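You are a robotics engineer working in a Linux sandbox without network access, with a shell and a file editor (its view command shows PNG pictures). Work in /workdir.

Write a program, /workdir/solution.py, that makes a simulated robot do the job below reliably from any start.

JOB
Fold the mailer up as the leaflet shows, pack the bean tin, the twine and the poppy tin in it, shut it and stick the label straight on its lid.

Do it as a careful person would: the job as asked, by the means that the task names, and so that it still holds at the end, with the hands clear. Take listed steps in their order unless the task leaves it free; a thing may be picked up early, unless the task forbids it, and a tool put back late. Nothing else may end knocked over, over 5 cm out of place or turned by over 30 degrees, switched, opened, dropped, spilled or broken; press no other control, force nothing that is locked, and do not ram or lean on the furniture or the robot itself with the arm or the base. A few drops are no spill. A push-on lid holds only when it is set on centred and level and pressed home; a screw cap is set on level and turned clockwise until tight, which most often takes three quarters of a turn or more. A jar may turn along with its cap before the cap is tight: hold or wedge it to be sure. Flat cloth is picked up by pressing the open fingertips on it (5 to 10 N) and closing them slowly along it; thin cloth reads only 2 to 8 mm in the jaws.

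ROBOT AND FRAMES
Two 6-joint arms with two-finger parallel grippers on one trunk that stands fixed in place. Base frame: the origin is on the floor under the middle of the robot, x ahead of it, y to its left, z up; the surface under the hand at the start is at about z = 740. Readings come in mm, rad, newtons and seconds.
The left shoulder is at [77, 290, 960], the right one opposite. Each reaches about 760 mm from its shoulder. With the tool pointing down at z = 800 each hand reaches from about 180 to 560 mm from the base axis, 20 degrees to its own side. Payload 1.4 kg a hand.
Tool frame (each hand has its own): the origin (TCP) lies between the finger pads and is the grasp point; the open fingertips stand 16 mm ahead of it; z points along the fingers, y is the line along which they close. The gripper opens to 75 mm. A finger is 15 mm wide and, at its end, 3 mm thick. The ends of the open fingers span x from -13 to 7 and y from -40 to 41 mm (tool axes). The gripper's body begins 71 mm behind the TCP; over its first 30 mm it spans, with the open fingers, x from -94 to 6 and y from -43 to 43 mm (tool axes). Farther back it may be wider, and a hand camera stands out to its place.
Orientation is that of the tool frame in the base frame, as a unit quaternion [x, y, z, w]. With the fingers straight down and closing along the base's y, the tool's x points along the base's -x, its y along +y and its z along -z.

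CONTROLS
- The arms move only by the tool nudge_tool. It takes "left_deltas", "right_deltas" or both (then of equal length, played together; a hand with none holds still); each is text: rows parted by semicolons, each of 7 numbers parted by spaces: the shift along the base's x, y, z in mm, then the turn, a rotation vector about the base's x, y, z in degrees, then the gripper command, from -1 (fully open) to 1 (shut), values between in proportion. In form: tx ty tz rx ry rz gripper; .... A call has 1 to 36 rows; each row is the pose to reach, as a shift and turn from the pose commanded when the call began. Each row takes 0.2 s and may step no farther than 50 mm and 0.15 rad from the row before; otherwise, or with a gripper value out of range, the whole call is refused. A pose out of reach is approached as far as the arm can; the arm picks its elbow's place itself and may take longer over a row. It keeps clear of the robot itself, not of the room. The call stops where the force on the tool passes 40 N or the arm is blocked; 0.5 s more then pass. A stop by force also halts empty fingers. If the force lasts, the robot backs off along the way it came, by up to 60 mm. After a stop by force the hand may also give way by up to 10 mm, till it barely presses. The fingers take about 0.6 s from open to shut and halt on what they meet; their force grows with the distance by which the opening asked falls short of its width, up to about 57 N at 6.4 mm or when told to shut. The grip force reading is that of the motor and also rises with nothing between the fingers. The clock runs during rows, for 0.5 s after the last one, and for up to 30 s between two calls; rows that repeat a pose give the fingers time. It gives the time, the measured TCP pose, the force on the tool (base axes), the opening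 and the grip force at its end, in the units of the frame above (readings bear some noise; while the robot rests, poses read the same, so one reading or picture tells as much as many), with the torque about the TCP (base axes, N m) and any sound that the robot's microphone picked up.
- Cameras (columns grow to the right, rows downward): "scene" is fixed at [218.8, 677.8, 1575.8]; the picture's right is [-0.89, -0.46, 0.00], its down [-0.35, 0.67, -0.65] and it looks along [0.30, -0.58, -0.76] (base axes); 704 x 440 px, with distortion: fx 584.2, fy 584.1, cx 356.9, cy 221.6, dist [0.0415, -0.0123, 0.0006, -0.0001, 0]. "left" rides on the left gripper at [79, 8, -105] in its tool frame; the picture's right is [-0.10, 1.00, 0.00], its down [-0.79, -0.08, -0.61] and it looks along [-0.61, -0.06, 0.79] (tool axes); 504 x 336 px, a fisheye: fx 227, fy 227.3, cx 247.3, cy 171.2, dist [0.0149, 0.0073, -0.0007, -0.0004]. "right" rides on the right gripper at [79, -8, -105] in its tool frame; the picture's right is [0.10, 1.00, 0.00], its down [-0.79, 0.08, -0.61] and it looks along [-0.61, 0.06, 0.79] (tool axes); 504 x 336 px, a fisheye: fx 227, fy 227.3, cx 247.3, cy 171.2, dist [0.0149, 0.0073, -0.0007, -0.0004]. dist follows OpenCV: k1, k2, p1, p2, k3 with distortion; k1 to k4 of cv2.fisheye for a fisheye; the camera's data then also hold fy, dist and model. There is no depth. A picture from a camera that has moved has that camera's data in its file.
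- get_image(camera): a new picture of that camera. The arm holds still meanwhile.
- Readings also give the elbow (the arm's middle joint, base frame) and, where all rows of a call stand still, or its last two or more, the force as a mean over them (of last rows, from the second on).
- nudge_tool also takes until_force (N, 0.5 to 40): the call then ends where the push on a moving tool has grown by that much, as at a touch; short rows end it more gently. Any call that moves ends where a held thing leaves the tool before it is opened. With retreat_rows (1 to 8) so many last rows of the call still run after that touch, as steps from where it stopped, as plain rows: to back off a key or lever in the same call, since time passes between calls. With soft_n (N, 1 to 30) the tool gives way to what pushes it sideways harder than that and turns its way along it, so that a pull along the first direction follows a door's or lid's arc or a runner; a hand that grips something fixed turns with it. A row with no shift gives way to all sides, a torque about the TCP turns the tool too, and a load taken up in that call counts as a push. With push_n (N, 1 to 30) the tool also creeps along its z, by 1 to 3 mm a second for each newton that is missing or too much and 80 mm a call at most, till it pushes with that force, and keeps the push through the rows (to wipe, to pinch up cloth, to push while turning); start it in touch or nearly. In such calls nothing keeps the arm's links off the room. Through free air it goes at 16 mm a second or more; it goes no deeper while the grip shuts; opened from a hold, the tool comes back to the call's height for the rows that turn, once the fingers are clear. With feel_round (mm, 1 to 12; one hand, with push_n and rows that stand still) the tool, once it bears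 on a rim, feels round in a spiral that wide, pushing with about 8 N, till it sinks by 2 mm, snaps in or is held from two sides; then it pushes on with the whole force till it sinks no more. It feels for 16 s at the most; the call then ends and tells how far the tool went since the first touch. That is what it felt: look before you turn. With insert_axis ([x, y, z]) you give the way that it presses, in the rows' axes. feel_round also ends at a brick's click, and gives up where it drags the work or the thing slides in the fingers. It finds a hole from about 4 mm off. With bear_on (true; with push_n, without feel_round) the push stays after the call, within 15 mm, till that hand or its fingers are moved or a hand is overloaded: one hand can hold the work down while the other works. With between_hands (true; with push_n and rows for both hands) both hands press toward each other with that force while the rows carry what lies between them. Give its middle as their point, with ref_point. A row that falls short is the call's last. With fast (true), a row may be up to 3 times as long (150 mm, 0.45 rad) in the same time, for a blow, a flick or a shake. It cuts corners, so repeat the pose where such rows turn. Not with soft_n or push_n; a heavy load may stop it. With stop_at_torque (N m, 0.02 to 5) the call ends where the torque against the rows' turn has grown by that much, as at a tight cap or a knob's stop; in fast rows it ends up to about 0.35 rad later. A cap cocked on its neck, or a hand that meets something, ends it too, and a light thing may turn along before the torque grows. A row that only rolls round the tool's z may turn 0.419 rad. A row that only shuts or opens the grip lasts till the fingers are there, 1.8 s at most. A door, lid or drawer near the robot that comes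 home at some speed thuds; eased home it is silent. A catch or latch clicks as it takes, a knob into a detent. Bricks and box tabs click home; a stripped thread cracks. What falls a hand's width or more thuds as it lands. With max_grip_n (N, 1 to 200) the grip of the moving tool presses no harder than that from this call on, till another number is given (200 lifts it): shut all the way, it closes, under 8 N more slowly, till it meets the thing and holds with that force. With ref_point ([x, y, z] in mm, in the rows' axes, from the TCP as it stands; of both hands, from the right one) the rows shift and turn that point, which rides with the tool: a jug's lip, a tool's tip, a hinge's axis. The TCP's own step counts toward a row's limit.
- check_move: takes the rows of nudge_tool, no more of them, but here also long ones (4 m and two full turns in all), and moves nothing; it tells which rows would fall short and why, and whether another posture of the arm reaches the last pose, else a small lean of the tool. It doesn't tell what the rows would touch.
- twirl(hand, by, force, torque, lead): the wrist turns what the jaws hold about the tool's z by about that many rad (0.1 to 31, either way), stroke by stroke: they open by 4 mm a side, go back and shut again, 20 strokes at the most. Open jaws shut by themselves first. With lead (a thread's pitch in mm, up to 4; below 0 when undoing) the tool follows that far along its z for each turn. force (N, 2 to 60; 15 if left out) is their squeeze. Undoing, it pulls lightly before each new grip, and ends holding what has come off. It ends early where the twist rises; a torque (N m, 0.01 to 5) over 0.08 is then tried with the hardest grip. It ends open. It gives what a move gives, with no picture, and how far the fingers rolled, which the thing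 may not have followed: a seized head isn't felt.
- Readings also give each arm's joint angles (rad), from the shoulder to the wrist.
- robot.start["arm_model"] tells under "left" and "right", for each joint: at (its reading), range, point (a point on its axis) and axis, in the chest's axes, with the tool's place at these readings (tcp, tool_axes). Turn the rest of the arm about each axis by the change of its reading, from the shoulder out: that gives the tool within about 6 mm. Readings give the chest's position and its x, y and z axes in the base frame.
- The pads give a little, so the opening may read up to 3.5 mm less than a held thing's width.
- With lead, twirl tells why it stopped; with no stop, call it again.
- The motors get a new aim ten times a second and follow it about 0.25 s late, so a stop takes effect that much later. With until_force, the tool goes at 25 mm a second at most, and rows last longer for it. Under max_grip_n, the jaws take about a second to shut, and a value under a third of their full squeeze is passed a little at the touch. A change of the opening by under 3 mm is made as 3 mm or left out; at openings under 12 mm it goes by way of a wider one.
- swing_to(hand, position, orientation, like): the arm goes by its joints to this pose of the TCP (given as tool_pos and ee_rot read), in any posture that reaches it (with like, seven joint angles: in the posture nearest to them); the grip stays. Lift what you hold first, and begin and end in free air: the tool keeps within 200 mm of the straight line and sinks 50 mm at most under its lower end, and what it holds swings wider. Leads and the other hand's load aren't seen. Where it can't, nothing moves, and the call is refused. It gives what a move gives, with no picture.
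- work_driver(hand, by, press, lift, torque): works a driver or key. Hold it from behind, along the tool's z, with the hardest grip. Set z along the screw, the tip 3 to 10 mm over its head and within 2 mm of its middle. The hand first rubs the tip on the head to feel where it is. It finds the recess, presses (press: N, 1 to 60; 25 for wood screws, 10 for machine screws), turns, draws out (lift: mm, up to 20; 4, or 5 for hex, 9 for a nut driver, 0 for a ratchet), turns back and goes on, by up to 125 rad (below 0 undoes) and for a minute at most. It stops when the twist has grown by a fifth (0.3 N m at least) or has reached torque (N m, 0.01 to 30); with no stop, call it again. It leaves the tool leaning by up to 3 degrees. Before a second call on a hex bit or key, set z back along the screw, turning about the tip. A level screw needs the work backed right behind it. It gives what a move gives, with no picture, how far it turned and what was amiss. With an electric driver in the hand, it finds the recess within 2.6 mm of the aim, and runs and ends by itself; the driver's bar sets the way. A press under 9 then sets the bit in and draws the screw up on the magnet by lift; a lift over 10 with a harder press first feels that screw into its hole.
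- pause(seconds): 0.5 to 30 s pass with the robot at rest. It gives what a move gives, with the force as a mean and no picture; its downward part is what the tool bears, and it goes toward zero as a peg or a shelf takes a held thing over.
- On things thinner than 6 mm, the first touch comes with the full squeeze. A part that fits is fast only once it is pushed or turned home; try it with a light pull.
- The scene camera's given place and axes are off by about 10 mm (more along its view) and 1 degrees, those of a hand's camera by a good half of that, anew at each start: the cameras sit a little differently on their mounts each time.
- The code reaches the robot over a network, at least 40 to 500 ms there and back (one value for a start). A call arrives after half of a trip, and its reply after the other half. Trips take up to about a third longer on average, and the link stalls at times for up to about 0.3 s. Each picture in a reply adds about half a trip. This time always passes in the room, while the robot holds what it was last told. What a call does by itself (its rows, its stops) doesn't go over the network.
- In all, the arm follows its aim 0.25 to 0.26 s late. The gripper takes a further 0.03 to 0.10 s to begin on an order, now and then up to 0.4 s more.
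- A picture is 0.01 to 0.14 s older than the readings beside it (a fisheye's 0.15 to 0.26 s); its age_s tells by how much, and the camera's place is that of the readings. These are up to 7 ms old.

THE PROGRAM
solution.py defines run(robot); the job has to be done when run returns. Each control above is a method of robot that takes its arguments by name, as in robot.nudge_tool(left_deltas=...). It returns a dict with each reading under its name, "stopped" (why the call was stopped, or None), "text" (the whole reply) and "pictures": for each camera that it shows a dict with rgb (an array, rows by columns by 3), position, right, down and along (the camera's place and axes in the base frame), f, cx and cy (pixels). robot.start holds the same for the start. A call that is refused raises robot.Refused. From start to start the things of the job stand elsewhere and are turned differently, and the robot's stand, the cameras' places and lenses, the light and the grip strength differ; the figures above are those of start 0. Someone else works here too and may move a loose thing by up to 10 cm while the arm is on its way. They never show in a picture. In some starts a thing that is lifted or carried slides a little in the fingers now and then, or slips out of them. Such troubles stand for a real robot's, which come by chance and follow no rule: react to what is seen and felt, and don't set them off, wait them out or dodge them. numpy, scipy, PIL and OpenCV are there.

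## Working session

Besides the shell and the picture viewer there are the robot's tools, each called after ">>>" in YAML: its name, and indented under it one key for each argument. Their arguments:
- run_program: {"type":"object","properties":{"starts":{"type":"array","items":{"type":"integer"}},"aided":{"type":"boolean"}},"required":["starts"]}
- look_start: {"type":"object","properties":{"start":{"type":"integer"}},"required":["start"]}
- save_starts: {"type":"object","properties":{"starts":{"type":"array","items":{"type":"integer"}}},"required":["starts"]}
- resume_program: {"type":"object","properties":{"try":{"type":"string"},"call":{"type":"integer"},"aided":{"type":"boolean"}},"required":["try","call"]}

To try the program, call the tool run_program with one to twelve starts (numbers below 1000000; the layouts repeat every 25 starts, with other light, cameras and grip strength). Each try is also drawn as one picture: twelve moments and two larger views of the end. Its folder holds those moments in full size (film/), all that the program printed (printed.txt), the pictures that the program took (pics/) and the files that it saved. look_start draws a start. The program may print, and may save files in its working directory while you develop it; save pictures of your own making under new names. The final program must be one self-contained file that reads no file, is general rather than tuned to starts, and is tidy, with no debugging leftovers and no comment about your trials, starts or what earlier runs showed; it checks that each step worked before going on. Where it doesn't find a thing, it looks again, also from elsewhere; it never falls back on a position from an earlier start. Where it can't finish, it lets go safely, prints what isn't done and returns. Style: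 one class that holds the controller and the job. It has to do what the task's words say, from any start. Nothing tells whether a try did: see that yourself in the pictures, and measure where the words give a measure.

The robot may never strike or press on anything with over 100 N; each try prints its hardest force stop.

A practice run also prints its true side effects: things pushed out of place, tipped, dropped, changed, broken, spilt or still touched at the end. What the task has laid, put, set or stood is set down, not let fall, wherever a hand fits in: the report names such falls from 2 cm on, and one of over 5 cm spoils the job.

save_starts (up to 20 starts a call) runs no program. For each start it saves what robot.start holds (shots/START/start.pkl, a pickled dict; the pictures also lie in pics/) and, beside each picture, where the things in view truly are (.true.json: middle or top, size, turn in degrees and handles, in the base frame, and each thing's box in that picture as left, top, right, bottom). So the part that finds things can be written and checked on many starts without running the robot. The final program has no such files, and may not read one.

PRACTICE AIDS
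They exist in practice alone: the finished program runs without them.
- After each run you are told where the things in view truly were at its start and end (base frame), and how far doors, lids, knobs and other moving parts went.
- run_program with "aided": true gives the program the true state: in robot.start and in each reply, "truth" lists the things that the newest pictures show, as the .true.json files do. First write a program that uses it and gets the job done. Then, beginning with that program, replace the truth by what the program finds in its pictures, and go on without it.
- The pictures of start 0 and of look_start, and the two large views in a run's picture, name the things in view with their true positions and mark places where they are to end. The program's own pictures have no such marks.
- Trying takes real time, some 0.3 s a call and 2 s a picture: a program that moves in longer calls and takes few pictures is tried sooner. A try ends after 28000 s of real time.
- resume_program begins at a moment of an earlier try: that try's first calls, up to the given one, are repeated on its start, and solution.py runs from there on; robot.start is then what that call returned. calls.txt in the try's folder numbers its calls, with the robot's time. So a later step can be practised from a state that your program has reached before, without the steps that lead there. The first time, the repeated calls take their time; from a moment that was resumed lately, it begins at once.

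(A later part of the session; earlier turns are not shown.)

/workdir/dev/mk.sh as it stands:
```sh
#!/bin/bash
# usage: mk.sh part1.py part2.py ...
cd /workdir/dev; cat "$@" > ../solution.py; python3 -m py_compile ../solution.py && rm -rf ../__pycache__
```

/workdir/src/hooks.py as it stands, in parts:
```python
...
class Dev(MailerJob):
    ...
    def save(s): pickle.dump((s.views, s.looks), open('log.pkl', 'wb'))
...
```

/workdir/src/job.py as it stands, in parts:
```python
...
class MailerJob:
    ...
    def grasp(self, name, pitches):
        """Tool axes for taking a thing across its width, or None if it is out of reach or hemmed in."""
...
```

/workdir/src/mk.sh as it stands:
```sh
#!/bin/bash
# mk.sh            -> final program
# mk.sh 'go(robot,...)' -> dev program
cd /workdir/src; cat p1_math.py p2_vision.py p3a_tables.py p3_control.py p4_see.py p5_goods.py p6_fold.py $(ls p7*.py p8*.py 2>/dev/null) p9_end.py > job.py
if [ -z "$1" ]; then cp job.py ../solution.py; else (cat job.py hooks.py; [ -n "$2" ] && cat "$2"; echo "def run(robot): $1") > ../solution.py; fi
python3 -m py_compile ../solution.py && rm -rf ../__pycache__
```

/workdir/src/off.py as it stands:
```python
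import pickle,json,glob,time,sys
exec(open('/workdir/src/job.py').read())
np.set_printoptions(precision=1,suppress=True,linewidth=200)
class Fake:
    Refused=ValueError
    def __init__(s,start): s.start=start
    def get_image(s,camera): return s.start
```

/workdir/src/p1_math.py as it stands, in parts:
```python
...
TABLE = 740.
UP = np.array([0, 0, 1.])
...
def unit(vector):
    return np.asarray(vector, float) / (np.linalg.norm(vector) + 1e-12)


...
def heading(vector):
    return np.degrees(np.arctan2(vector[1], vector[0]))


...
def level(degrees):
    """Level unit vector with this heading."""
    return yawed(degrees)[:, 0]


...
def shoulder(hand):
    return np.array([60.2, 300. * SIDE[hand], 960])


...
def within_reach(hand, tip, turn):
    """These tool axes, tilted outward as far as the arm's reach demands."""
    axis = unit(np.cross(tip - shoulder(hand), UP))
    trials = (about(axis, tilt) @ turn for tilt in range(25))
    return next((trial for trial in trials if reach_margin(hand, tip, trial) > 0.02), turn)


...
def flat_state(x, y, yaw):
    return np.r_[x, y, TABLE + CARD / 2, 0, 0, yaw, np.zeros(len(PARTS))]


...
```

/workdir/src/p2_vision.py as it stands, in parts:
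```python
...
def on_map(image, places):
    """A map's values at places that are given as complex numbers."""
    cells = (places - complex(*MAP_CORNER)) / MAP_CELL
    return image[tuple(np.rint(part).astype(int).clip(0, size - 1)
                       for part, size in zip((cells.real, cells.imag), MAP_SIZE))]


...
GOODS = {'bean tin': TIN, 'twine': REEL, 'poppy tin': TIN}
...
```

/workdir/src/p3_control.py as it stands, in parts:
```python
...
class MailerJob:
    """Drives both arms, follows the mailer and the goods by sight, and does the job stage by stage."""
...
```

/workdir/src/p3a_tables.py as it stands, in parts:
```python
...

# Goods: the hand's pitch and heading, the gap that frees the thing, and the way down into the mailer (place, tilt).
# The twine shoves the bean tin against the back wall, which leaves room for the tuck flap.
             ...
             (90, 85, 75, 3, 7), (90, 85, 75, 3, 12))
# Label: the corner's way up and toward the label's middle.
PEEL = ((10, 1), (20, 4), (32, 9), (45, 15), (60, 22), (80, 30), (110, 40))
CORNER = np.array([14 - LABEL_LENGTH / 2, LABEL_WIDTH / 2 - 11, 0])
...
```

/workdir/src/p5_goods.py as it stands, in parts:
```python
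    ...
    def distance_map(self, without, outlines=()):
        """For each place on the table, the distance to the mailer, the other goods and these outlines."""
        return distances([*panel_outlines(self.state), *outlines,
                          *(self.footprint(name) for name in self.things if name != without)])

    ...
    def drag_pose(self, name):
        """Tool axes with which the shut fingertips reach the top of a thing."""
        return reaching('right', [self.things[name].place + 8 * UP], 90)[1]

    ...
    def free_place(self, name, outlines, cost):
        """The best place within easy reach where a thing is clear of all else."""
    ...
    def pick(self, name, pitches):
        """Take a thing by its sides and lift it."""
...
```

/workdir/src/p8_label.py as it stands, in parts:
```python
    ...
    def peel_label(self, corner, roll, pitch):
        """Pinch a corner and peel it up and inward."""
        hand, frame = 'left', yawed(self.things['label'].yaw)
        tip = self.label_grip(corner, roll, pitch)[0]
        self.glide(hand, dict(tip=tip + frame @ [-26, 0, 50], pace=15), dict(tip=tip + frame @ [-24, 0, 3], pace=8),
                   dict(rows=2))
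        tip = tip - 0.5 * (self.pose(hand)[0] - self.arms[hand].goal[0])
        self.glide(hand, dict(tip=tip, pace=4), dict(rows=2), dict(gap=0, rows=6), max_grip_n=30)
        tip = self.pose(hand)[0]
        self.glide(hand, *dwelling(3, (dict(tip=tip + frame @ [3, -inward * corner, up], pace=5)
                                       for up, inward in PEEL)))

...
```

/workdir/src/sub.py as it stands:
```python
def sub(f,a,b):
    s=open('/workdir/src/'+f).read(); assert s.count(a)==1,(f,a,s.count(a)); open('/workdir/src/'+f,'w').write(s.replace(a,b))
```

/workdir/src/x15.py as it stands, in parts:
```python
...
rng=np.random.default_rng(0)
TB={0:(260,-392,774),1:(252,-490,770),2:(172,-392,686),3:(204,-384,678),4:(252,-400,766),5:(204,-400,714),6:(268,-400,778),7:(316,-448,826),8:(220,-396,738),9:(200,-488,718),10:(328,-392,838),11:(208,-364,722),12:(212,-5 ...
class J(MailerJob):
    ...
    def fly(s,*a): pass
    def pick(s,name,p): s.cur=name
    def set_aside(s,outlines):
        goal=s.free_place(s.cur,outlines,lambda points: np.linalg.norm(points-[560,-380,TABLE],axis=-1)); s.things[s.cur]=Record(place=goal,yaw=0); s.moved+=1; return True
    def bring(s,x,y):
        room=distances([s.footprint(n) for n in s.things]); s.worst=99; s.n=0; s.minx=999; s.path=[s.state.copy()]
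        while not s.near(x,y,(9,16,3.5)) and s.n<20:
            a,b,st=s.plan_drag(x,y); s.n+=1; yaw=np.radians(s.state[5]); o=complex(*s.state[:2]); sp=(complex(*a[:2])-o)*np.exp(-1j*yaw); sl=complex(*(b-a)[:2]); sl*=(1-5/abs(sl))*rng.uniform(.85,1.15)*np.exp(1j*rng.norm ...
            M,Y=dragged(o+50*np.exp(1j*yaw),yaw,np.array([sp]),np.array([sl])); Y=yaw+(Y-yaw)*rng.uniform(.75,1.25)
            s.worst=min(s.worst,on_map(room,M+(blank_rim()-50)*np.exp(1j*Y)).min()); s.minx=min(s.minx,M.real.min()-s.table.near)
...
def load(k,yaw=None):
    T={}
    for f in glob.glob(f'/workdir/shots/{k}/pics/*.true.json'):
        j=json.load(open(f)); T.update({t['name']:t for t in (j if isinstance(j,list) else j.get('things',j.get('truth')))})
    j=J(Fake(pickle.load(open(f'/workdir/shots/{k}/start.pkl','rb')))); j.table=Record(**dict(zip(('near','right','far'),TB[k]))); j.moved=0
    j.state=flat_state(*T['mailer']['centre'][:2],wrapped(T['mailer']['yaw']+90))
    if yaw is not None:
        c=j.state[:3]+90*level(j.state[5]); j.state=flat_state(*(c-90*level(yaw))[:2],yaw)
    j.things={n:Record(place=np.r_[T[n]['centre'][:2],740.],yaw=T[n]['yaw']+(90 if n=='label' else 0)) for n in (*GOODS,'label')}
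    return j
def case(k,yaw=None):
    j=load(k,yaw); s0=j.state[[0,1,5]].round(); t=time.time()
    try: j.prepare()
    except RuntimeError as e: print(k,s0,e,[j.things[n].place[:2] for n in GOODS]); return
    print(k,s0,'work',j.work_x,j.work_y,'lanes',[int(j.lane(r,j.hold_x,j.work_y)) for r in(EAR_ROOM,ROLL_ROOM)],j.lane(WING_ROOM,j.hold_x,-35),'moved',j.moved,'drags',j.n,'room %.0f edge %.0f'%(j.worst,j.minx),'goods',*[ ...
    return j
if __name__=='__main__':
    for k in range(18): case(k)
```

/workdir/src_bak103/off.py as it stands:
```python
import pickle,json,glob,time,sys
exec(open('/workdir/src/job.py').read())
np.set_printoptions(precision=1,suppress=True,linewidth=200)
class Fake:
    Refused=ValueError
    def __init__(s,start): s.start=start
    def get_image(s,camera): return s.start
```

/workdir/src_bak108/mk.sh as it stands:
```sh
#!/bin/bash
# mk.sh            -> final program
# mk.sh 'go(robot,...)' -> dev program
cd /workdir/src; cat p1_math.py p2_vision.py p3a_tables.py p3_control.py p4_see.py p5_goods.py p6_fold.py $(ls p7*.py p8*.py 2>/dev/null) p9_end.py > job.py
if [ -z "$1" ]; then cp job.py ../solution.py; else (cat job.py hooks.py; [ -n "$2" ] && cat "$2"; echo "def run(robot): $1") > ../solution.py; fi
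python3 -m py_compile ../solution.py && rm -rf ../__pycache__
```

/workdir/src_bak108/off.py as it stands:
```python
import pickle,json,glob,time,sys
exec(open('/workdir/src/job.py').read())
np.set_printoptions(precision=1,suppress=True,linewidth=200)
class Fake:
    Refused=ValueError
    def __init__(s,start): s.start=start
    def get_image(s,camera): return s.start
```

>>> save_starts:
  starts: [18,19,20,21,22,23,24]

```text
shots/18: start.pkl, pics/000_scene.true.json, pics/000_right.true.json, pics/000_left.true.json
shots/19: start.pkl, pics/000_scene.true.json, pics/000_right.true.json, pics/000_left.true.json
shots/20: start.pkl, pics/000_scene.true.json, pics/000_right.true.json, pics/000_left.true.json
shots/21: start.pkl, pics/000_scene.true.json, pics/000_right.true.json, pics/000_left.true.json
shots/22: start.pkl, pics/000_scene.true.json, pics/000_right.true.json, pics/000_left.true.json
shots/23: start.pkl, pics/000_scene.true.json, pics/000_right.true.json, pics/000_left.true.json
shots/24: start.pkl, pics/000_scene.true.json, pics/000_right.true.json, pics/000_left.true.json
```

```bash
cd /workdir/src; cat > /tmp/y.py <<'E'
exec(open('/workdir/src/off.py').read())
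J=MailerJob.__new__(MailerJob); J.state=flat_state(400,600,0)
for bearing in (-20,10,40):
  for pitches in ([12],[16],[20],(16,23,30)):
    out=[]
    for rel in range(-90,90,15):
        ok=[]
        for r in range(200,700,8):
            J.things={'bean tin':Record(place=np.r_[shoulder('right')[:2],740]+r*level(bearing),yaw=bearing+rel)}
            if J.grasp('bean tin',pitches) is not None: ok.append(r)
        out.append('%d:%s-%s'%(rel,ok and ok[0],ok and ok[-1]))
    print(bearing,pitches,*out)
E
python3 /tmp/y.py; python3 - <<'E'
from PIL import Image
import numpy as np,glob
for s,ns in ((23,None),(20,None)):
    P=sorted(glob.glob(f'/workdir/runs/109_start{s}/pics/*scene.png'),key=lambda p:int(p.split('/')[-1].split('_')[0])); print(s,len(P),[p.split('/')[-1][:-10] for p in P])
E
```

```text
-20 [12] -90:208-504 -75:208-512 -60:208-520 -45:216-528 -30:248-536 -15:264-536 0:280-536 15:280-536 30:280-536 45:272-528 60:256-520 75:232-512
-20 [16] -90:208-504 -75:208-520 -60:208-536 -45:224-552 -30:248-552 -15:272-560 0:288-560 15:288-560 30:288-552 45:280-552 60:264-536 75:232-520
-20 [20] -90:216-496 -75:208-520 -60:208-544 -45:224-560 -30:256-568 -15:280-576 0:296-576 15:296-576 30:296-568 45:288-560 60:272-544 75:248-520
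-20 (16, 23, 30) -90:208-504 -75:208-528 -60:208-568 -45:224-592 -30:248-608 -15:272-616 0:288-624 15:288-616 30:288-608 45:280-592 60:264-568 75:232-528
10 [12] -90:200-504 -75:208-512 -60:232-520 -45:256-528 -30:264-536 -15:264-536 0:264-536 15:264-536 30:248-536 45:224-528 60:200-520 75:200-512
10 [16] -90:200-504 -75:208-520 -60:240-536 -45:256-552 -30:272-552 -15:272-560 0:272-560 15:272-560 30:256-552 45:232-552 60:200-536 75:200-520
10 [20] -90:200-496 -75:216-520 -60:240-544 -45:264-560 -30:280-568 -15:280-576 0:280-576 15:272-576 30:256-568 45:232-560 60:200-544 75:200-520
10 (16, 23, 30) -90:200-504 -75:208-528 -60:240-568 -45:256-592 -30:272-608 -15:272-616 0:272-624 15:272-616 30:256-608 45:232-592 60:200-568 75:200-528
40 [12] -90:288-504 -75:288-512 -60:336-520 -45:344-528 -30:344-536 -15:336-536 0:320-536 15:288-536 30:256-536 45:248-528 60:264-520 75:264-512
40 [16] -90:280-504 -75:280-520 -60:352-536 -45:352-552 -30:352-552 -15:344-560 0:328-560 15:296-560 30:256-552 45:248-552 60:264-536 75:272-520
40 [20] -90:280-496 -75:344-520 -60:360-544 -45:360-560 -30:360-568 -15:352-576 0:336-576 15:304-576 30:256-568 45:248-560 60:256-544 75:272-520
40 (16, 23, 30) -90:272-504 -75:280-528 -60:352-568 -45:352-592 -30:352-608 -15:344-616 0:328-624 15:296-616 30:256-608 45:248-592 60:256-568 75:264-528
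23 69 ['000', '007', '077', '083', '084', '085', '086', '121', '132', '144', '154', '157', '225', '230', '256', '282', '308', '334', '376', '416', '428', '447', '465', '481', '496', '516', '536', '549', '557', '568', '577', '587', '597', '603', '613', '623', '629', '637', '643', '653', '663', '672', '680', '709', '717', '723', '732', '762', '770', '783', '799', '815', '824', '832', '838', '851', '859', '865', '878', '883', '891', '917', '920', '925', '936', '941', '954', '969', '974']
20 59 ['000', '007', '074', '080', '081', '082', '083', '129', '133', '202', '207', '228', '245', '262', '283', '304', '324', '344', '357', '365', '376', '385', '395', '405', '411', '421', '431', '437', '445', '451', '461', '471', '480', '488', '517', '525', '531', '540', '571', '582', '598', '616', '625', '633', '646', '654', '667', '672', '681', '707', '710', '721', '732', '737', '743', '749', '763', '778', '783']
```

```bash
cd /workdir/src; sed -n '/def free_place/,/def holding/p;/def clear_away/,$p' p5_goods.py
```

```text
    def free_place(self, name, outlines, cost):
        """The best place within easy reach where a thing is clear of all else."""
        points = map_points()
        x, y = points[..., 0], points[..., 1]
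        reach = np.linalg.norm(points[..., :2] - shoulder('right')[:2], axis=-1)
        allowed = ((reach > 250) & (reach < 528) & (y < -60) & (y > self.table.right + 40)
                   & (x > max(self.table.near + 45, 290)) & (x < self.table.far - 50))
        crowding = np.maximum(0, 48 - self.distance_map(name, outlines))
        return points.reshape(-1, 3)[np.where(allowed, cost(points) + 30 * crowding, np.inf).argmin()]

    def draw_nearer(self, name):
        """Slide a thing to a free place nearer by with the fingertips on its top."""
        start, turn = self.things[name].place, self.drag_pose(name)
        free = self.distance_map(name)

        def cost(points):
            passing = [on_map(free, (start + (points - start) * part) @ [1, 1j, 0]) for part in (0.3, 0.5, 0.75)]
            return (np.linalg.norm(points - [430, -320, TABLE], axis=-1) + 0.5 * np.linalg.norm(points - start, axis=-1)
                    + 6 * np.maximum(0, 40 - np.min(passing, axis=0)))

        goal, top = self.free_place(name, [], cost), GOODS[name][:, 2].max() * UP
        touch = level(heading(start - shoulder('right'))) * (-14 if name == 'twine' else 0) + top
        self.travel('right', start + touch + 25 * UP - 45 * turn[:, 2], turn, 0)
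        self.glide('right', dict(tip=start + touch + 12 * UP), dict(tip=start + touch, pace=4))
        self.slide('right', goal + touch, turn, 9)
        self.rise('right', 90)
        self.things[name].place = goal

    def holding(self):
    def clear_away(self, outlines):
        """Set the goods that lie within these outlines, or awkwardly, down beside them."""
        zone, settled = drawn(outlines), []
        for _ in range(8):
            in_the_way = [name for name in GOODS if name not in settled
                          and ((drawn([self.footprint(name, 4)]) & zone).any() or self.grasp(name, [12]) is None)]
            if not in_the_way:
                return
            name = min(in_the_way, key=lambda name: np.linalg.norm(self.things[name].place - shoulder('right')))
            self.pick(name, (16, 23, 30))
            settled += [name] * self.set_aside(outlines)
        raise RuntimeError('the goods cannot be cleared away')
```

```bash
cd /workdir; python3 - <<'E'
from PIL import Image
import numpy as np
rows=[]
for s,ns in ((23,('083','549','680','783','917','925')),(20,('080','471','540','672','707','721'))):
    rows.append(np.hstack([np.array(Image.open(f'runs/109_start{s}/pics/{n}_scene.png').convert('RGB').resize((528,330))) for n in ns]))
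a=np.vstack([r[:,k*1584:(k+1)*1584] for r in rows for k in (0,1)]); Image.fromarray(a).save('/tmp/a.png')
E
```

```text
(no output)
```

View /tmp/a.png

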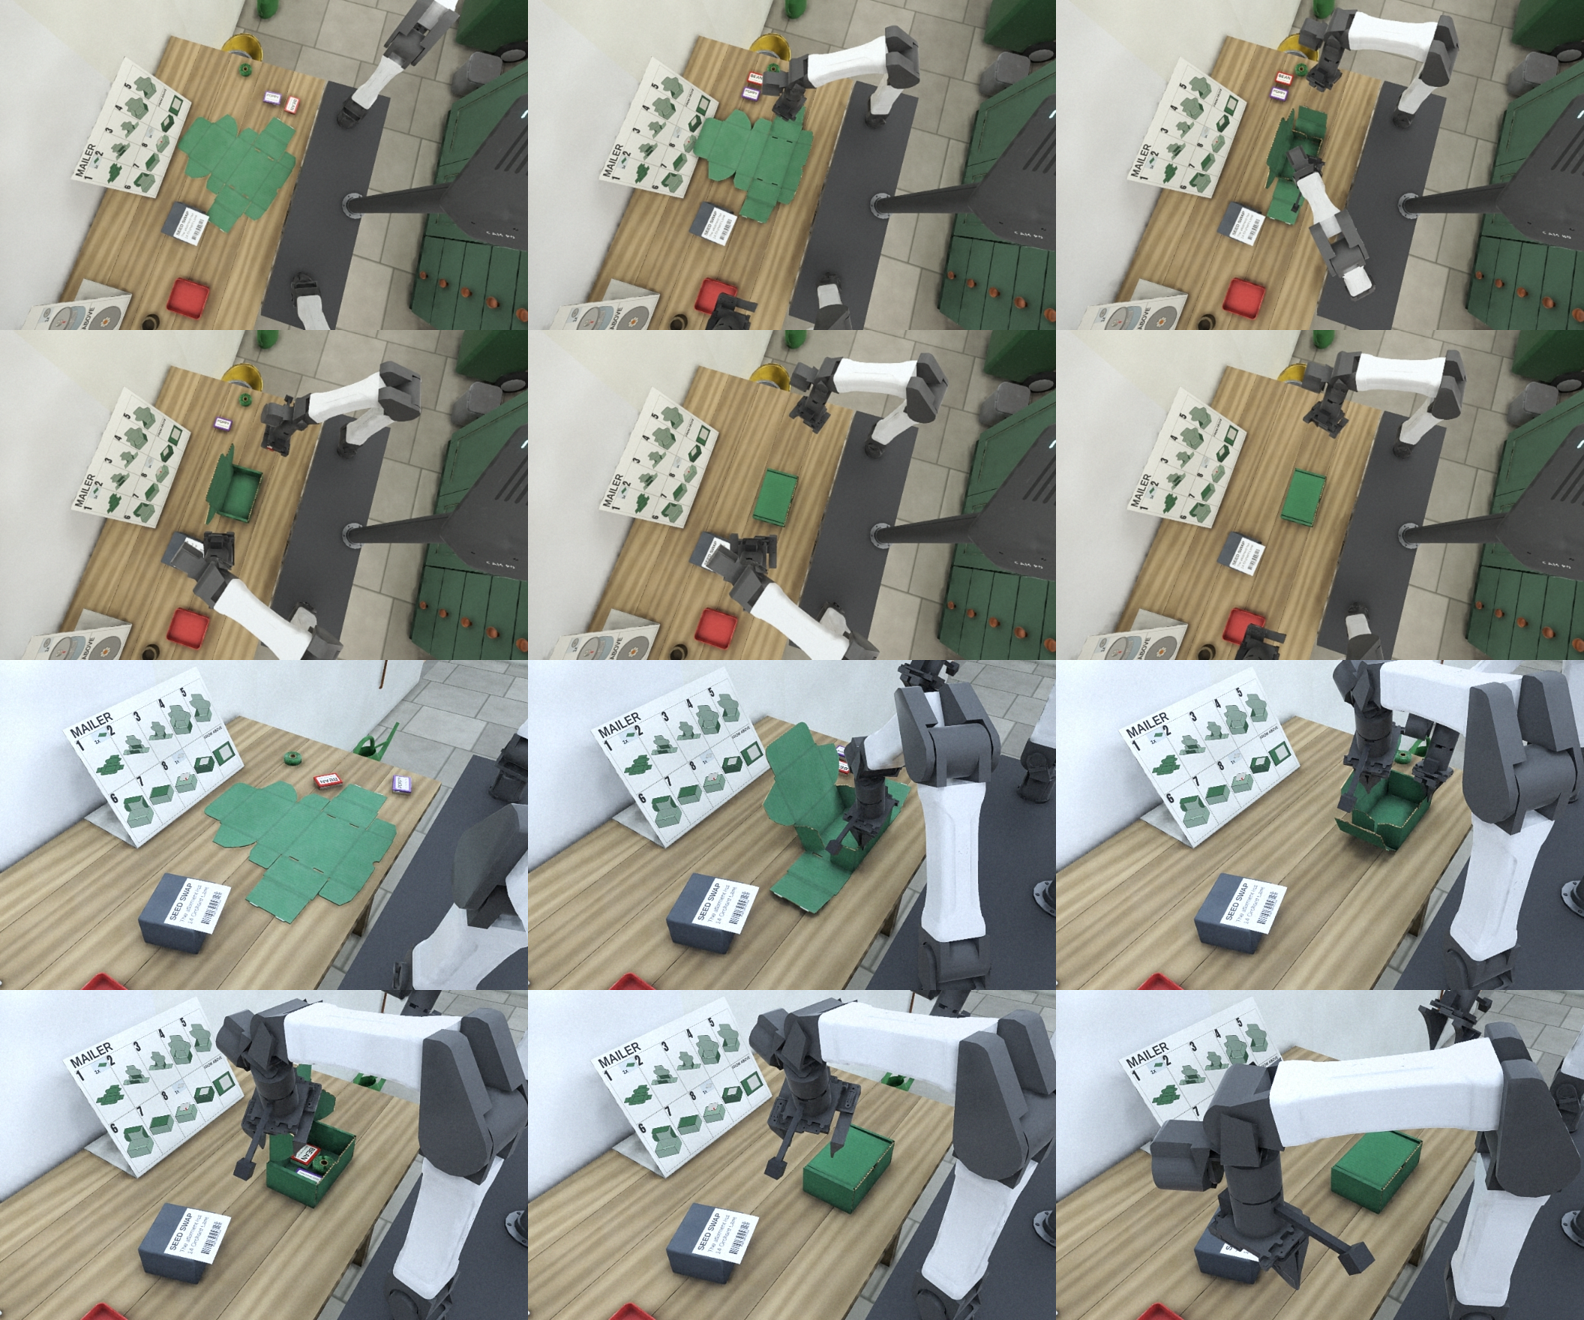

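```bash
cd /workdir; for d in runs/108_start* runs/103_start* runs/099_start* runs/096_start*; do echo "$d: $(grep -h 'fx=\|fy=' $d/dbg.txt | sed -E 's/^([0-9]+ [a-zA-Z_]+).* (l?z?=?).*/&/' | awk '{o=$1" "$2; for(i=3;i<=NF;i++) if($i~/^(fx|fy|lz|ltilt)=/) o=o" "$i; printf "%s; ",o}')"; done | cut -c1-260; python3 - <<'E'
from PIL import Image
import numpy as np,glob
rows=[]
for s,a,b in ((23,926,940),(20,712,731)):
    P=[p for p in sorted(glob.glob(f'/workdir/runs/109_start{s}/pics/*.png')) if a<=int(p.split('/')[-1].split('_')[0])<=b]; print([p.split('/')[-1] for p in P])
E
```

```text
runs/108_start10: 629 park lz=815 fx=611 fy=411; 639 peel_label lz=908 ltilt=42 fx=604 fy=409; 
runs/108_start14: 732 overlook lz=815 fx=543 fy=225; 
runs/108_start15: 660 overlook lz=815 fx=642 fy=258; 672 peel_label lz=903 ltilt=41 fx=640; 
runs/108_start3: 
runs/108_start37: 653 park lz=815 fx=488 fy=318; 
runs/108_start39: 688 park lz=815 fx=543 fy=225; 
runs/108_start40: 750 approach_label fx=642 fy=258; 
runs/108_start6: 599 park lz=815 fx=634 fy=308; 
runs/103_start12: 
runs/103_start13: 659 park lz=815 fx=621 fy=299; 
runs/103_start14: 
runs/103_start15: 
runs/103_start16: 621 park lz=815 fx=483 fy=330; 
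runs/103_start17: 590 park lz=815 fx=549 fy=437; 
runs/103_start57: 625 overlook lz=815 fx=543 fy=381; 
runs/103_start60: 568 park lz=815 fx=611 fy=411; 
runs/099_start1001: 618 park lz=815 fx=488 fy=328; 
runs/099_start1008: 626 park lz=815 fx=400 fy=398; 
runs/099_start29: 645 overlook lz=815 fx=417 fy=398; 
runs/099_start31: 
runs/099_start35: 616 park lz=815 fx=611 fy=411; 626 peel_label lz=908 ltilt=42 fx=605 fy=409; 
runs/099_start57: 
runs/099_start59: 625 overlook lz=815 fx=335 fy=315; 
runs/099_start60: 
runs/096_start27: 646 park lz=815 fx=494 fy=368; 659 peel_label lz=910 ltilt=48 fx=486 fy=366; 
runs/096_start28: 672 park lz=815 fx=506 fy=364; 
runs/096_start30: 657 park lz=815 fx=597 fy=338; 675 peel_label lz=898 ltilt=44 fx=585 fy=335; 
runs/096_start31: 
runs/096_start32: 599 search lz=815 fx=543 fy=381; 613 peel_label lz=909 ltilt=41 fx=523 fy=375; 
runs/096_start33: 571 park lz=815 fx=400 fy=398; 
runs/096_start35: 
runs/096_start36: 569 park lz=815 fx=516 fy=477; 579 peel_label lz=912 ltilt=42 fx=505 fy=472; 
['927_left.png', '934_right.png', '935_left.png', '936_scene.png', '939_right.png', '940_left.png']
['712_left.png', '714_left.png', '716_left.png', '719_right.png', '720_left.png', '721_scene.png', '723_left.png', '730_right.png', '731_left.png']
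```

```bash
cd /workdir; grep -n "LABEL\b\|FEEDER\|LABEL_LENGTH" src/p2_vision.py | head; sed -n '/^6[0-3][0-9] /p' runs/096_start32/dbg.txt | cut -c1-170 | head -20
```

```text
306:LABEL_LENGTH, LABEL_WIDTH, FEEDER_HEIGHT = 91., 110., 75.
307:LABEL = np.array([(x * LABEL_LENGTH / 2, y * LABEL_WIDTH / 2, FEEDER_HEIGHT) for x in (-1, 1) for y in (-1, 1)])
308:FEEDER = np.array([(x, y, 0.) for x, y in oblong(-46, 96, -60, 60)])       # with the label, about its middle
600 spot label left (array([502.1, 379.2]), 17, np.float64(7.8)) err (array([-9. ,  8.1]), 3)
602 spot label left (array([507.8, 374. ]), 13, np.float64(1.0)) err (array([-3.2,  2.8]), -1)
607 LOOK r 653 0.89  | off: Rtop-6 Rinner+7 | 
609 spot label left (array([508.5, 370.7]), 13, np.float64(4.1)) err (array([-2.6, -0.5]), -1)
611 peel_label l [ 95. 435.  73.] err [ 3. -2. -1.] op 0 lz=822
613 peel_label l [107. 398. 189.] err [-0.  0.  6.] op 0 lx=133 ly=358 lz=909 lyaw=7 ltilt=41 fx=523 fy=375
614 lay_label l [-12.  37. 161.] err [-4. -7. -1.] op 0 lx=7 ly=-4 lz=879 lyaw=-7 ltilt=43
615 look r [-30. 206. 234.] err [-0.  1. -1.] op 55 ltilt=41
618 LOOK r 599 0.67  | off: Rtop-6 Rinner+7 y-2 | 
619 lay_label l [-29.  45.  94.] err [-1.  1. -3.] op 0 lx=-2 ly=0 lz=831 lyaw=1 ltilt=17
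623 LOOK r 432 0.65  | off: Rtop-6 Rinner+7 | 
624 LABEL seen (array([-4.4, -4.7]), np.float64(2.7)) true [np.float64(-2.0), np.float64(0.0), np.float64(1.0), 90.9] [370.5 -23.1  -0.3]
625 lay_label l [-22.  50. 100.] err [-0.  0.  3.] op 0 lx=1 ly=5 lz=834 lyaw=-2 ltilt=22
629 LOOK r 387 0.62  | off: Rtop-6 Rinner+7 | 
630 LABEL seen (array([-0.6,  8.4]), np.float64(-0.7)) true [np.float64(1.0), np.float64(5.0), np.float64(-2.0), 90.7] [370.5 -22.9  -0.1]
631 lay_label l [-22.  39.  96.] err [-1. -2. -1.] op 0 lx=3 ly=-2 lz=832 lyaw=0 ltilt=18
635 LOOK r 437 0.67  | off: Rtop-6 Rinner+7 | 
636 LABEL seen (array([4.7, 0.1]), np.float64(0.9)) true [np.float64(3.0), np.float64(-2.0), np.float64(0.0), 90.7] [370.6 -23.7  -0.4]
637 lay_label l [-26.  42.  77.] err [-2.  1. -4.] op 0 lx=1 lz=823 ltilt=1
```

```bash
cd /workdir/src; cat > /tmp/e.py <<'E'
import sys; sys.path.insert(0,'/workdir/src')
from sub import sub
f='p5_goods.py'
sub(f,"def free_place(self, name, outlines, cost):","def free_place(self, name, outlines, cost, farthest=528):")
sub(f,"(reach < 528)","(reach < farthest)")
s=open(f).read(); a=s.index("    def draw_nearer"); b=s.index("        touch = level(heading(start")
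s=s[:a]+'''    def way_nearer(self, name):
        """A free place where a thing can be taken however it is turned, and whether the straight way there is open."""
        def crowding(points):
            passing = [on_map(free, (start + (points - start) * part) @ [1, 1j, 0]) for part in np.linspace(0.25, 1, 7)]
            return np.maximum(0, 42 - np.min(passing, axis=0))

        def cost(points):
            return (np.linalg.norm(points - [430, -320, TABLE], axis=-1) + 0.5 * np.linalg.norm(points - start, axis=-1)
                    + 6 * crowding(points))

        start, free = self.things[name].place, self.distance_map(name)
        goal = self.free_place(name, [], cost, 485)
        return goal, crowding(goal) < 7

    def draw_nearer(self, name):
        """Slide a thing to a free place nearer by with the fingertips on its top."""
        start, turn = self.things[name].place, self.drag_pose(name)
        goal, top = self.way_nearer(name)[0], GOODS[name][:, 2].max() * UP
'''+s[b:]
open(f,'w').write(s)
sub(f,'''        """Set the goods that lie within these outlines, or awkwardly, down beside them."""
''','''        """Set the goods that lie within these outlines, or awkwardly, down beside them.

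        What has to be slid nearer goes first while its way is open; set down, the others would bar it.
        """
        def order(name):
            early = self.grasp(name, CLEARING_PITCHES) is None and self.way_nearer(name)[1]
            return not early, np.linalg.norm(self.things[name].place - shoulder('right'))

''')
sub(f,"min(in_the_way, key=lambda name: np.linalg.norm(self.things[name].place - shoulder('right')))","min(in_the_way, key=order)")
sub(f,"self.pick(name, (16, 23, 30))","self.pick(name, CLEARING_PITCHES)")
sub('p3a_tables.py',"# Goods: the hand's pitch","CLEARING_PITCHES = 16, 23, 30\n# Goods: the hand's pitch")
sub('p3a_tables.py',"""# Label: the corner's way up and toward the label's middle.
PEEL = ((10, 1), (20, 4), (32, 9), (45, 15), (60, 22), (80, 30), (110, 40))""","""# Label: the corner's way ahead, toward the label's middle and up. A shallower pull would drag the feeder along.
PEEL = ((3, 1, 10), (3, 4, 20), (6, 9, 32), (12, 15, 45), (20, 22, 60), (22, 30, 80), (22, 40, 110))""")
E
python3 /tmp/e.py; grep -n -A3 "in PEEL\|40 \* corner" p8_label.py
```

```text
16:                      for offset in ((-26, 0, 50), (-24, 0, 3), (0, 0, 0), (3, -40 * corner, 110))]
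17-            room = min(inverse('left', place, turn)[1] - (clear_of_trunk(place, turn)[0] - place)[0] / 50
18-                       for place in places)
19-            return min(room, 0.15) - (62 - pitch) / 200 + 0.01 * corner - roll / 3000
--
72:                                       for up, inward in PEEL)))
73-
74-    def label_on_lid(self):
75-        """Place and yaw of the label in the mailer's frame, judged by its far edge; None if there is no label."""
```

```bash
cd /workdir/src; python3 - <<'E'
from sub import sub
sub('p8_label.py',"(3, -40 * corner, 110))]","(22, -40 * corner, 110))]")
sub('p8_label.py',"[3, -inward * corner, up]","[ahead, -inward * corner, up]")
sub('p8_label.py',"for up, inward in PEEL","for ahead, inward, up in PEEL")
sub('x15.py',"17:(212,-348,722)}","17:(212,-348,722),18:(316,-350,826),19:(210,-400,720),20:(210,-450,720),21:(260,-400,770),22:(210,-450,720),23:(172,-500,682),24:(260,-450,770)}")
sub('x15.py',"    def pick(s,name,p): s.cur=name\n","""    def pick(s,name,p):
        s.cur=name
        for k in range(7):
            if s.grasp(name,p) is not None: return
            goal,ok=s.way_nearer(name); a=s.things[name].place; s.log.append('%s %s>%s%s'%(name[0],a[:2].round(),goal[:2],'' if ok else ' BARRED %.0f'%min(on_map(s.distance_map(name),np.array(np.linspace(a,goal,20)[4:]@[1,1j,0])))))
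            s.things[name].place=goal+unit(a-goal)*8
        raise RuntimeError('cannot pick '+name+str(s.log))
""")
sub('x15.py',"j.moved=0\n","j.moved=0; j.log=[]\n")
sub('x15.py',"'%.0fs'%(time.time()-t))","'%.0fs'%(time.time()-t),*j.log)")
sub('x15.py',"range(18)","range(25)")
E
./mk.sh; python3 x15.py | cut -c1-260
```

```text
0 [453.  92.  28.] work 372 0 lanes [0, 0] -35 moved 3 drags 3 room 34 edge 147 goods [ 560. -276.] [ 476. -348.] [ 560. -348.] 1s
1 [372. -52.   0.] work 364 -56 lanes [-84, -128] -35 moved 1 drags 0 room 99 edge 999 goods [ 578. -306.] [ 576. -396.] [ 491. -406.] 0s t [ 727. -370.]>[ 432. -348.] BARRED 12
2 [334. -46.  19.] work 358 -16 lanes [-16, -60] -35 moved 2 drags 3 room 53 edge 219 goods [ 584. -264.] [ 448. -348.] [ 524. -330.] 0s b [ 267. -289.]>[ 360. -348.]
3 [322.  20. -37.] work 350 -40 lanes [-40, -56] -35 moved 2 drags 3 room 28 edge 165 goods [ 504. -276.] [ 500. -340.] [ 564. -319.] 0s
4 [422.  27.  25.] work 364 -4 lanes [-4, -48] -35 moved 2 drags 2 room 60 edge 136 goods [ 358. -352.] [ 476. -356.] [ 560. -356.] 0s
5 [338.  90.  18.] work 375 -48 lanes [-48, -48] -35 moved 2 drags 2 room 46 edge 185 goods [ 576. -288.] [ 505. -284.] [ 560. -356.] 0s p [ 306. -339.]>[ 412. -352.]
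6 [394. -23.  18.] work 380 -56 lanes [-88, -56] -35 moved 3 drags 2 room 25 edge 131 goods [ 588. -292.] [ 560. -356.] [ 504. -316.] 0s p [ 727. -262.]>[ 360. -272.] BARRED -6
7 [421. -37.   1.] work 392 -16 lanes [-16, -60] -35 moved 1 drags 1 room 52 edge 124 goods [ 421. -383.] [ 560. -380.] [ 572. -266.] 0s
8 [355.  63.   4.] work 375 -20 lanes [-20, -64] -35 moved 3 drags 2 room 9 edge 192 goods [ 560. -352.] [ 560. -280.] [ 480. -352.] 0s
9 [331. -93.  14.] work 375 -56 lanes [-88, -132] -35 moved 1 drags 1 room 41 edge 191 goods [ 367. -428.] [ 591. -384.] [ 516. -380.] 0s
10 [423.  41.  -1.] work 392 0 lanes [0, 0] -35 moved 3 drags 1 room 72 edge 117 goods [ 560. -348.] [ 476. -348.] [ 560. -276.] 0s
11 [330. 120.  -1.] work 375 0 lanes [0, 0] -35 moved 3 drags 2 room 66 edge 177 goods [ 560. -320.] [ 488. -320.] [ 560. -248.] 0s
12 [ 410. -110.    2.] work 375 -56 lanes [-88, -132] -35 moved 0 drags 1 room 37 edge 214 goods [ 542. -328.] [ 484. -429.] [ 294. -391.] 0s
13 [403. -38.  18.] work 364 -56 lanes [-76, -56] -35 moved 3 drags 1 room 30 edge 155 goods [ 560. -380.] [ 560. -452.] [ 560. -308.] 0s b [ 620. -352.]>[ 440. -340.]
14 [374. -34.   4.] work 375 -64 lanes [-160, -204] -103 moved 2 drags 1 room 40 edge 210 goods [ 539. -339.] [ 508. -408.] [ 576. -408.] 0s
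15 [ 479.   32. -123.] work 392 -56 lanes [-120, -56] -35 moved 2 drags 6 room 4 edge 98 goods [ 388. -432.] [ 560. -408.] [ 473. -449.] 1s t [ 748. -407.]>[ 432. -368.]
16 [352.  28. -11.] work 375 -56 lanes [-56, -92] -35 moved 2 drags 1 room 30 edge 198 goods [ 572. -304.] [ 580. -380.] [ 504. -345.] 0s
17 [326.  69.  -8.] work 375 0 lanes [0, 0] -35 moved 3 drags 1 room 48 edge 175 goods [ 560. -304.] [ 500. -252.] [ 576. -236.] 0s b [ 310. -238.]>[ 424. -304.]
18 [436.  89. -21.] work 392 -12 lanes [-12, -12] -35 moved 3 drags 3 room 12 edge 116 goods [ 508. -248.] [ 584. -244.] [ 560. -308.] 1s p [ 711. -218.]>[ 452. -308.]
19 [404.  58.   6.] work 375 -56 lanes [-96, -104] -35 moved 3 drags 2 room 29 edge 213 goods [ 560. -356.] [ 560. -292.] [ 500. -304.] 0s
20 [374. -46.  -1.] work 375 -56 lanes [-84, -128] -35 moved 3 drags 0 room 99 edge 999 goods [ 548. -308.] [ 476. -396.] [ 560. -380.] 0s
21 [427.  61.  12.] work 372 -56 lanes [-60, -56] -35 moved 3 drags 2 room 24 edge 159 goods [ 572. -292.] [ 504. -296.] [ 560. -356.] 0s p [ 624. -130.]>[ 492. -276.]
22 [341. -20.  20.] cannot pick poppy tin['p [ 276. -262.]>[ 328. -292.]', 'p [ 321. -288.]>[ 328. -292.]', 'p [ 321. -288.]>[ 328. -292.]', 'p [ 321. -288.]>[ 328. -292.]', 'p [ 321. -288.]>[ 328. -292.]', 'p [ 321. -288.]>[ 328. -292.]', 'p [ 321. -288.]>[ 3
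23 [348. -20. -16.] work 354 -56 lanes [-148, -184] -83 moved 2 drags 2 room -17 edge 229 goods [ 560. -380.] [ 508. -438.] [ 560. -308.] 0s
24 [433. -22.  32.] work 372 -48 lanes [-48, -88] -35 moved 2 drags 3 room 55 edge 138 goods [ 576. -396.] [ 518. -348.] [ 588. -312.] 0s
```

```bash
cd /workdir; ls; ls src; cat src/mk.sh; wc -l src/p*.py; diff solution.py final_v1.py
```

```text
dev
final_v1.py
pics
runs
shots
solution.py
src
src_bak103
src_bak108
start0
drags.pkl
dry.py
hooks.py
job.py
mk.sh
mkprobe.py
off.py
p1_math.py
p2_vision.py
p3_control.py
p3a_tables.py
p4_see.py
p5_goods.py
p6_fold.py
p7_pack.py
p8_label.py
p9_end.py
pr.py
redo.py
show.sh
sub.py
t1.py
wrap.py
x1.py
x10.py
x11.py
x12.py
x13.py
x14.py
x15.py
x16.py
x17.py
x18.py
x19.py
x2.py
x3.py
x4.py
x5.py
x6.py
x7.py
x8.py
x9.py
#!/bin/bash
# mk.sh            -> final program
# mk.sh 'go(robot,...)' -> dev program
cd /workdir/src; cat p1_math.py p2_vision.py p3a_tables.py p3_control.py p4_see.py p5_goods.py p6_fold.py $(ls p7*.py p8*.py 2>/dev/null) p9_end.py > job.py
if [ -z "$1" ]; then cp job.py ../solution.py; else (cat job.py hooks.py; [ -n "$2" ] && cat "$2"; echo "def run(robot): $1") > ../solution.py; fi
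python3 -m py_compile ../solution.py && rm -rf ../__pycache__
   320 src/p1_math.py
   356 src/p2_vision.py
   290 src/p3_control.py
    64 src/p3a_tables.py
   239 src/p4_see.py
   186 src/p5_goods.py
   472 src/p6_fold.py
   149 src/p7_pack.py
   166 src/p8_label.py
    53 src/p9_end.py
    10 src/pr.py
  2305 total
712d711
< CLEARING_PITCHES = 16, 23, 30
729,730c728,729
< # Label: the corner's way ahead, toward the label's middle and up. A shallower pull would drag the feeder along.
< PEEL = ((3, 1, 10), (3, 4, 20), (6, 9, 32), (12, 15, 45), (20, 22, 60), (22, 30, 80), (22, 40, 110))
---
> # Label: the corner's way up and toward the label's middle.
> PEEL = ((10, 1), (20, 4), (32, 9), (45, 15), (60, 22), (80, 30), (110, 40))
1362c1361
<     def free_place(self, name, outlines, cost, farthest=528):
---
>     def free_place(self, name, outlines, cost):
1367c1366
<         allowed = ((reach > 250) & (reach < farthest) & (y < -60) & (y > self.table.right + 40)
---
>         allowed = ((reach > 250) & (reach < 528) & (y < -60) & (y > self.table.right + 40)
1372,1376c1371,1374
<     def way_nearer(self, name):
<         """A free place where a thing can be taken however it is turned, and whether the straight way there is open."""
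<         def crowding(points):
<             passing = [on_map(free, (start + (points - start) * part) @ [1, 1j, 0]) for part in np.linspace(0.25, 1, 7)]
<             return np.maximum(0, 42 - np.min(passing, axis=0))
---
>     def draw_nearer(self, name):
>         """Slide a thing to a free place nearer by with the fingertips on its top."""
>         start, turn = self.things[name].place, self.drag_pose(name)
>         free = self.distance_map(name)
1378a1377
>             passing = [on_map(free, (start + (points - start) * part) @ [1, 1j, 0]) for part in (0.3, 0.5, 0.75)]
1380c1379
<                     + 6 * crowding(points))
---
>                     + 6 * np.maximum(0, 40 - np.min(passing, axis=0)))
1382,1389c1381
<         start, free = self.things[name].place, self.distance_map(name)
<         goal = self.free_place(name, [], cost, 485)
<         return goal, crowding(goal) < 7
< 
<     def draw_nearer(self, name):
<         """Slide a thing to a free place nearer by with the fingertips on its top."""
<         start, turn = self.things[name].place, self.drag_pose(name)
<         goal, top = self.way_nearer(name)[0], GOODS[name][:, 2].max() * UP
---
>         goal, top = self.free_place(name, [], cost), GOODS[name][:, 2].max() * UP
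1437,1444c1429
<         """Set the goods that lie within these outlines, or awkwardly, down beside them.
< 
<         What has to be slid nearer goes first while its way is open; set down, the others would bar it.
<         """
<         def order(name):
<             early = self.grasp(name, CLEARING_PITCHES) is None and self.way_nearer(name)[1]
<             return not early, np.linalg.norm(self.things[name].place - shoulder('right'))
< 
---
>         """Set the goods that lie within these outlines, or awkwardly, down beside them."""
1451,1452c1436,1437
<             name = min(in_the_way, key=order)
<             self.pick(name, CLEARING_PITCHES)
---
>             name = min(in_the_way, key=lambda name: np.linalg.norm(self.things[name].place - shoulder('right')))
>             self.pick(name, (16, 23, 30))
2092c2077
<                       for offset in ((-26, 0, 50), (-24, 0, 3), (0, 0, 0), (22, -40 * corner, 110))]
---
>                       for offset in ((-26, 0, 50), (-24, 0, 3), (0, 0, 0), (3, -40 * corner, 110))]
2147,2148c2132,2133
<         self.glide(hand, *dwelling(3, (dict(tip=tip + frame @ [ahead, -inward * corner, up], pace=5)
<                                        for ahead, inward, up in PEEL)))
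---
>         self.glide(hand, *dwelling(3, (dict(tip=tip + frame @ [3, -inward * corner, up], pace=5)
>                                        for up, inward in PEEL)))
```

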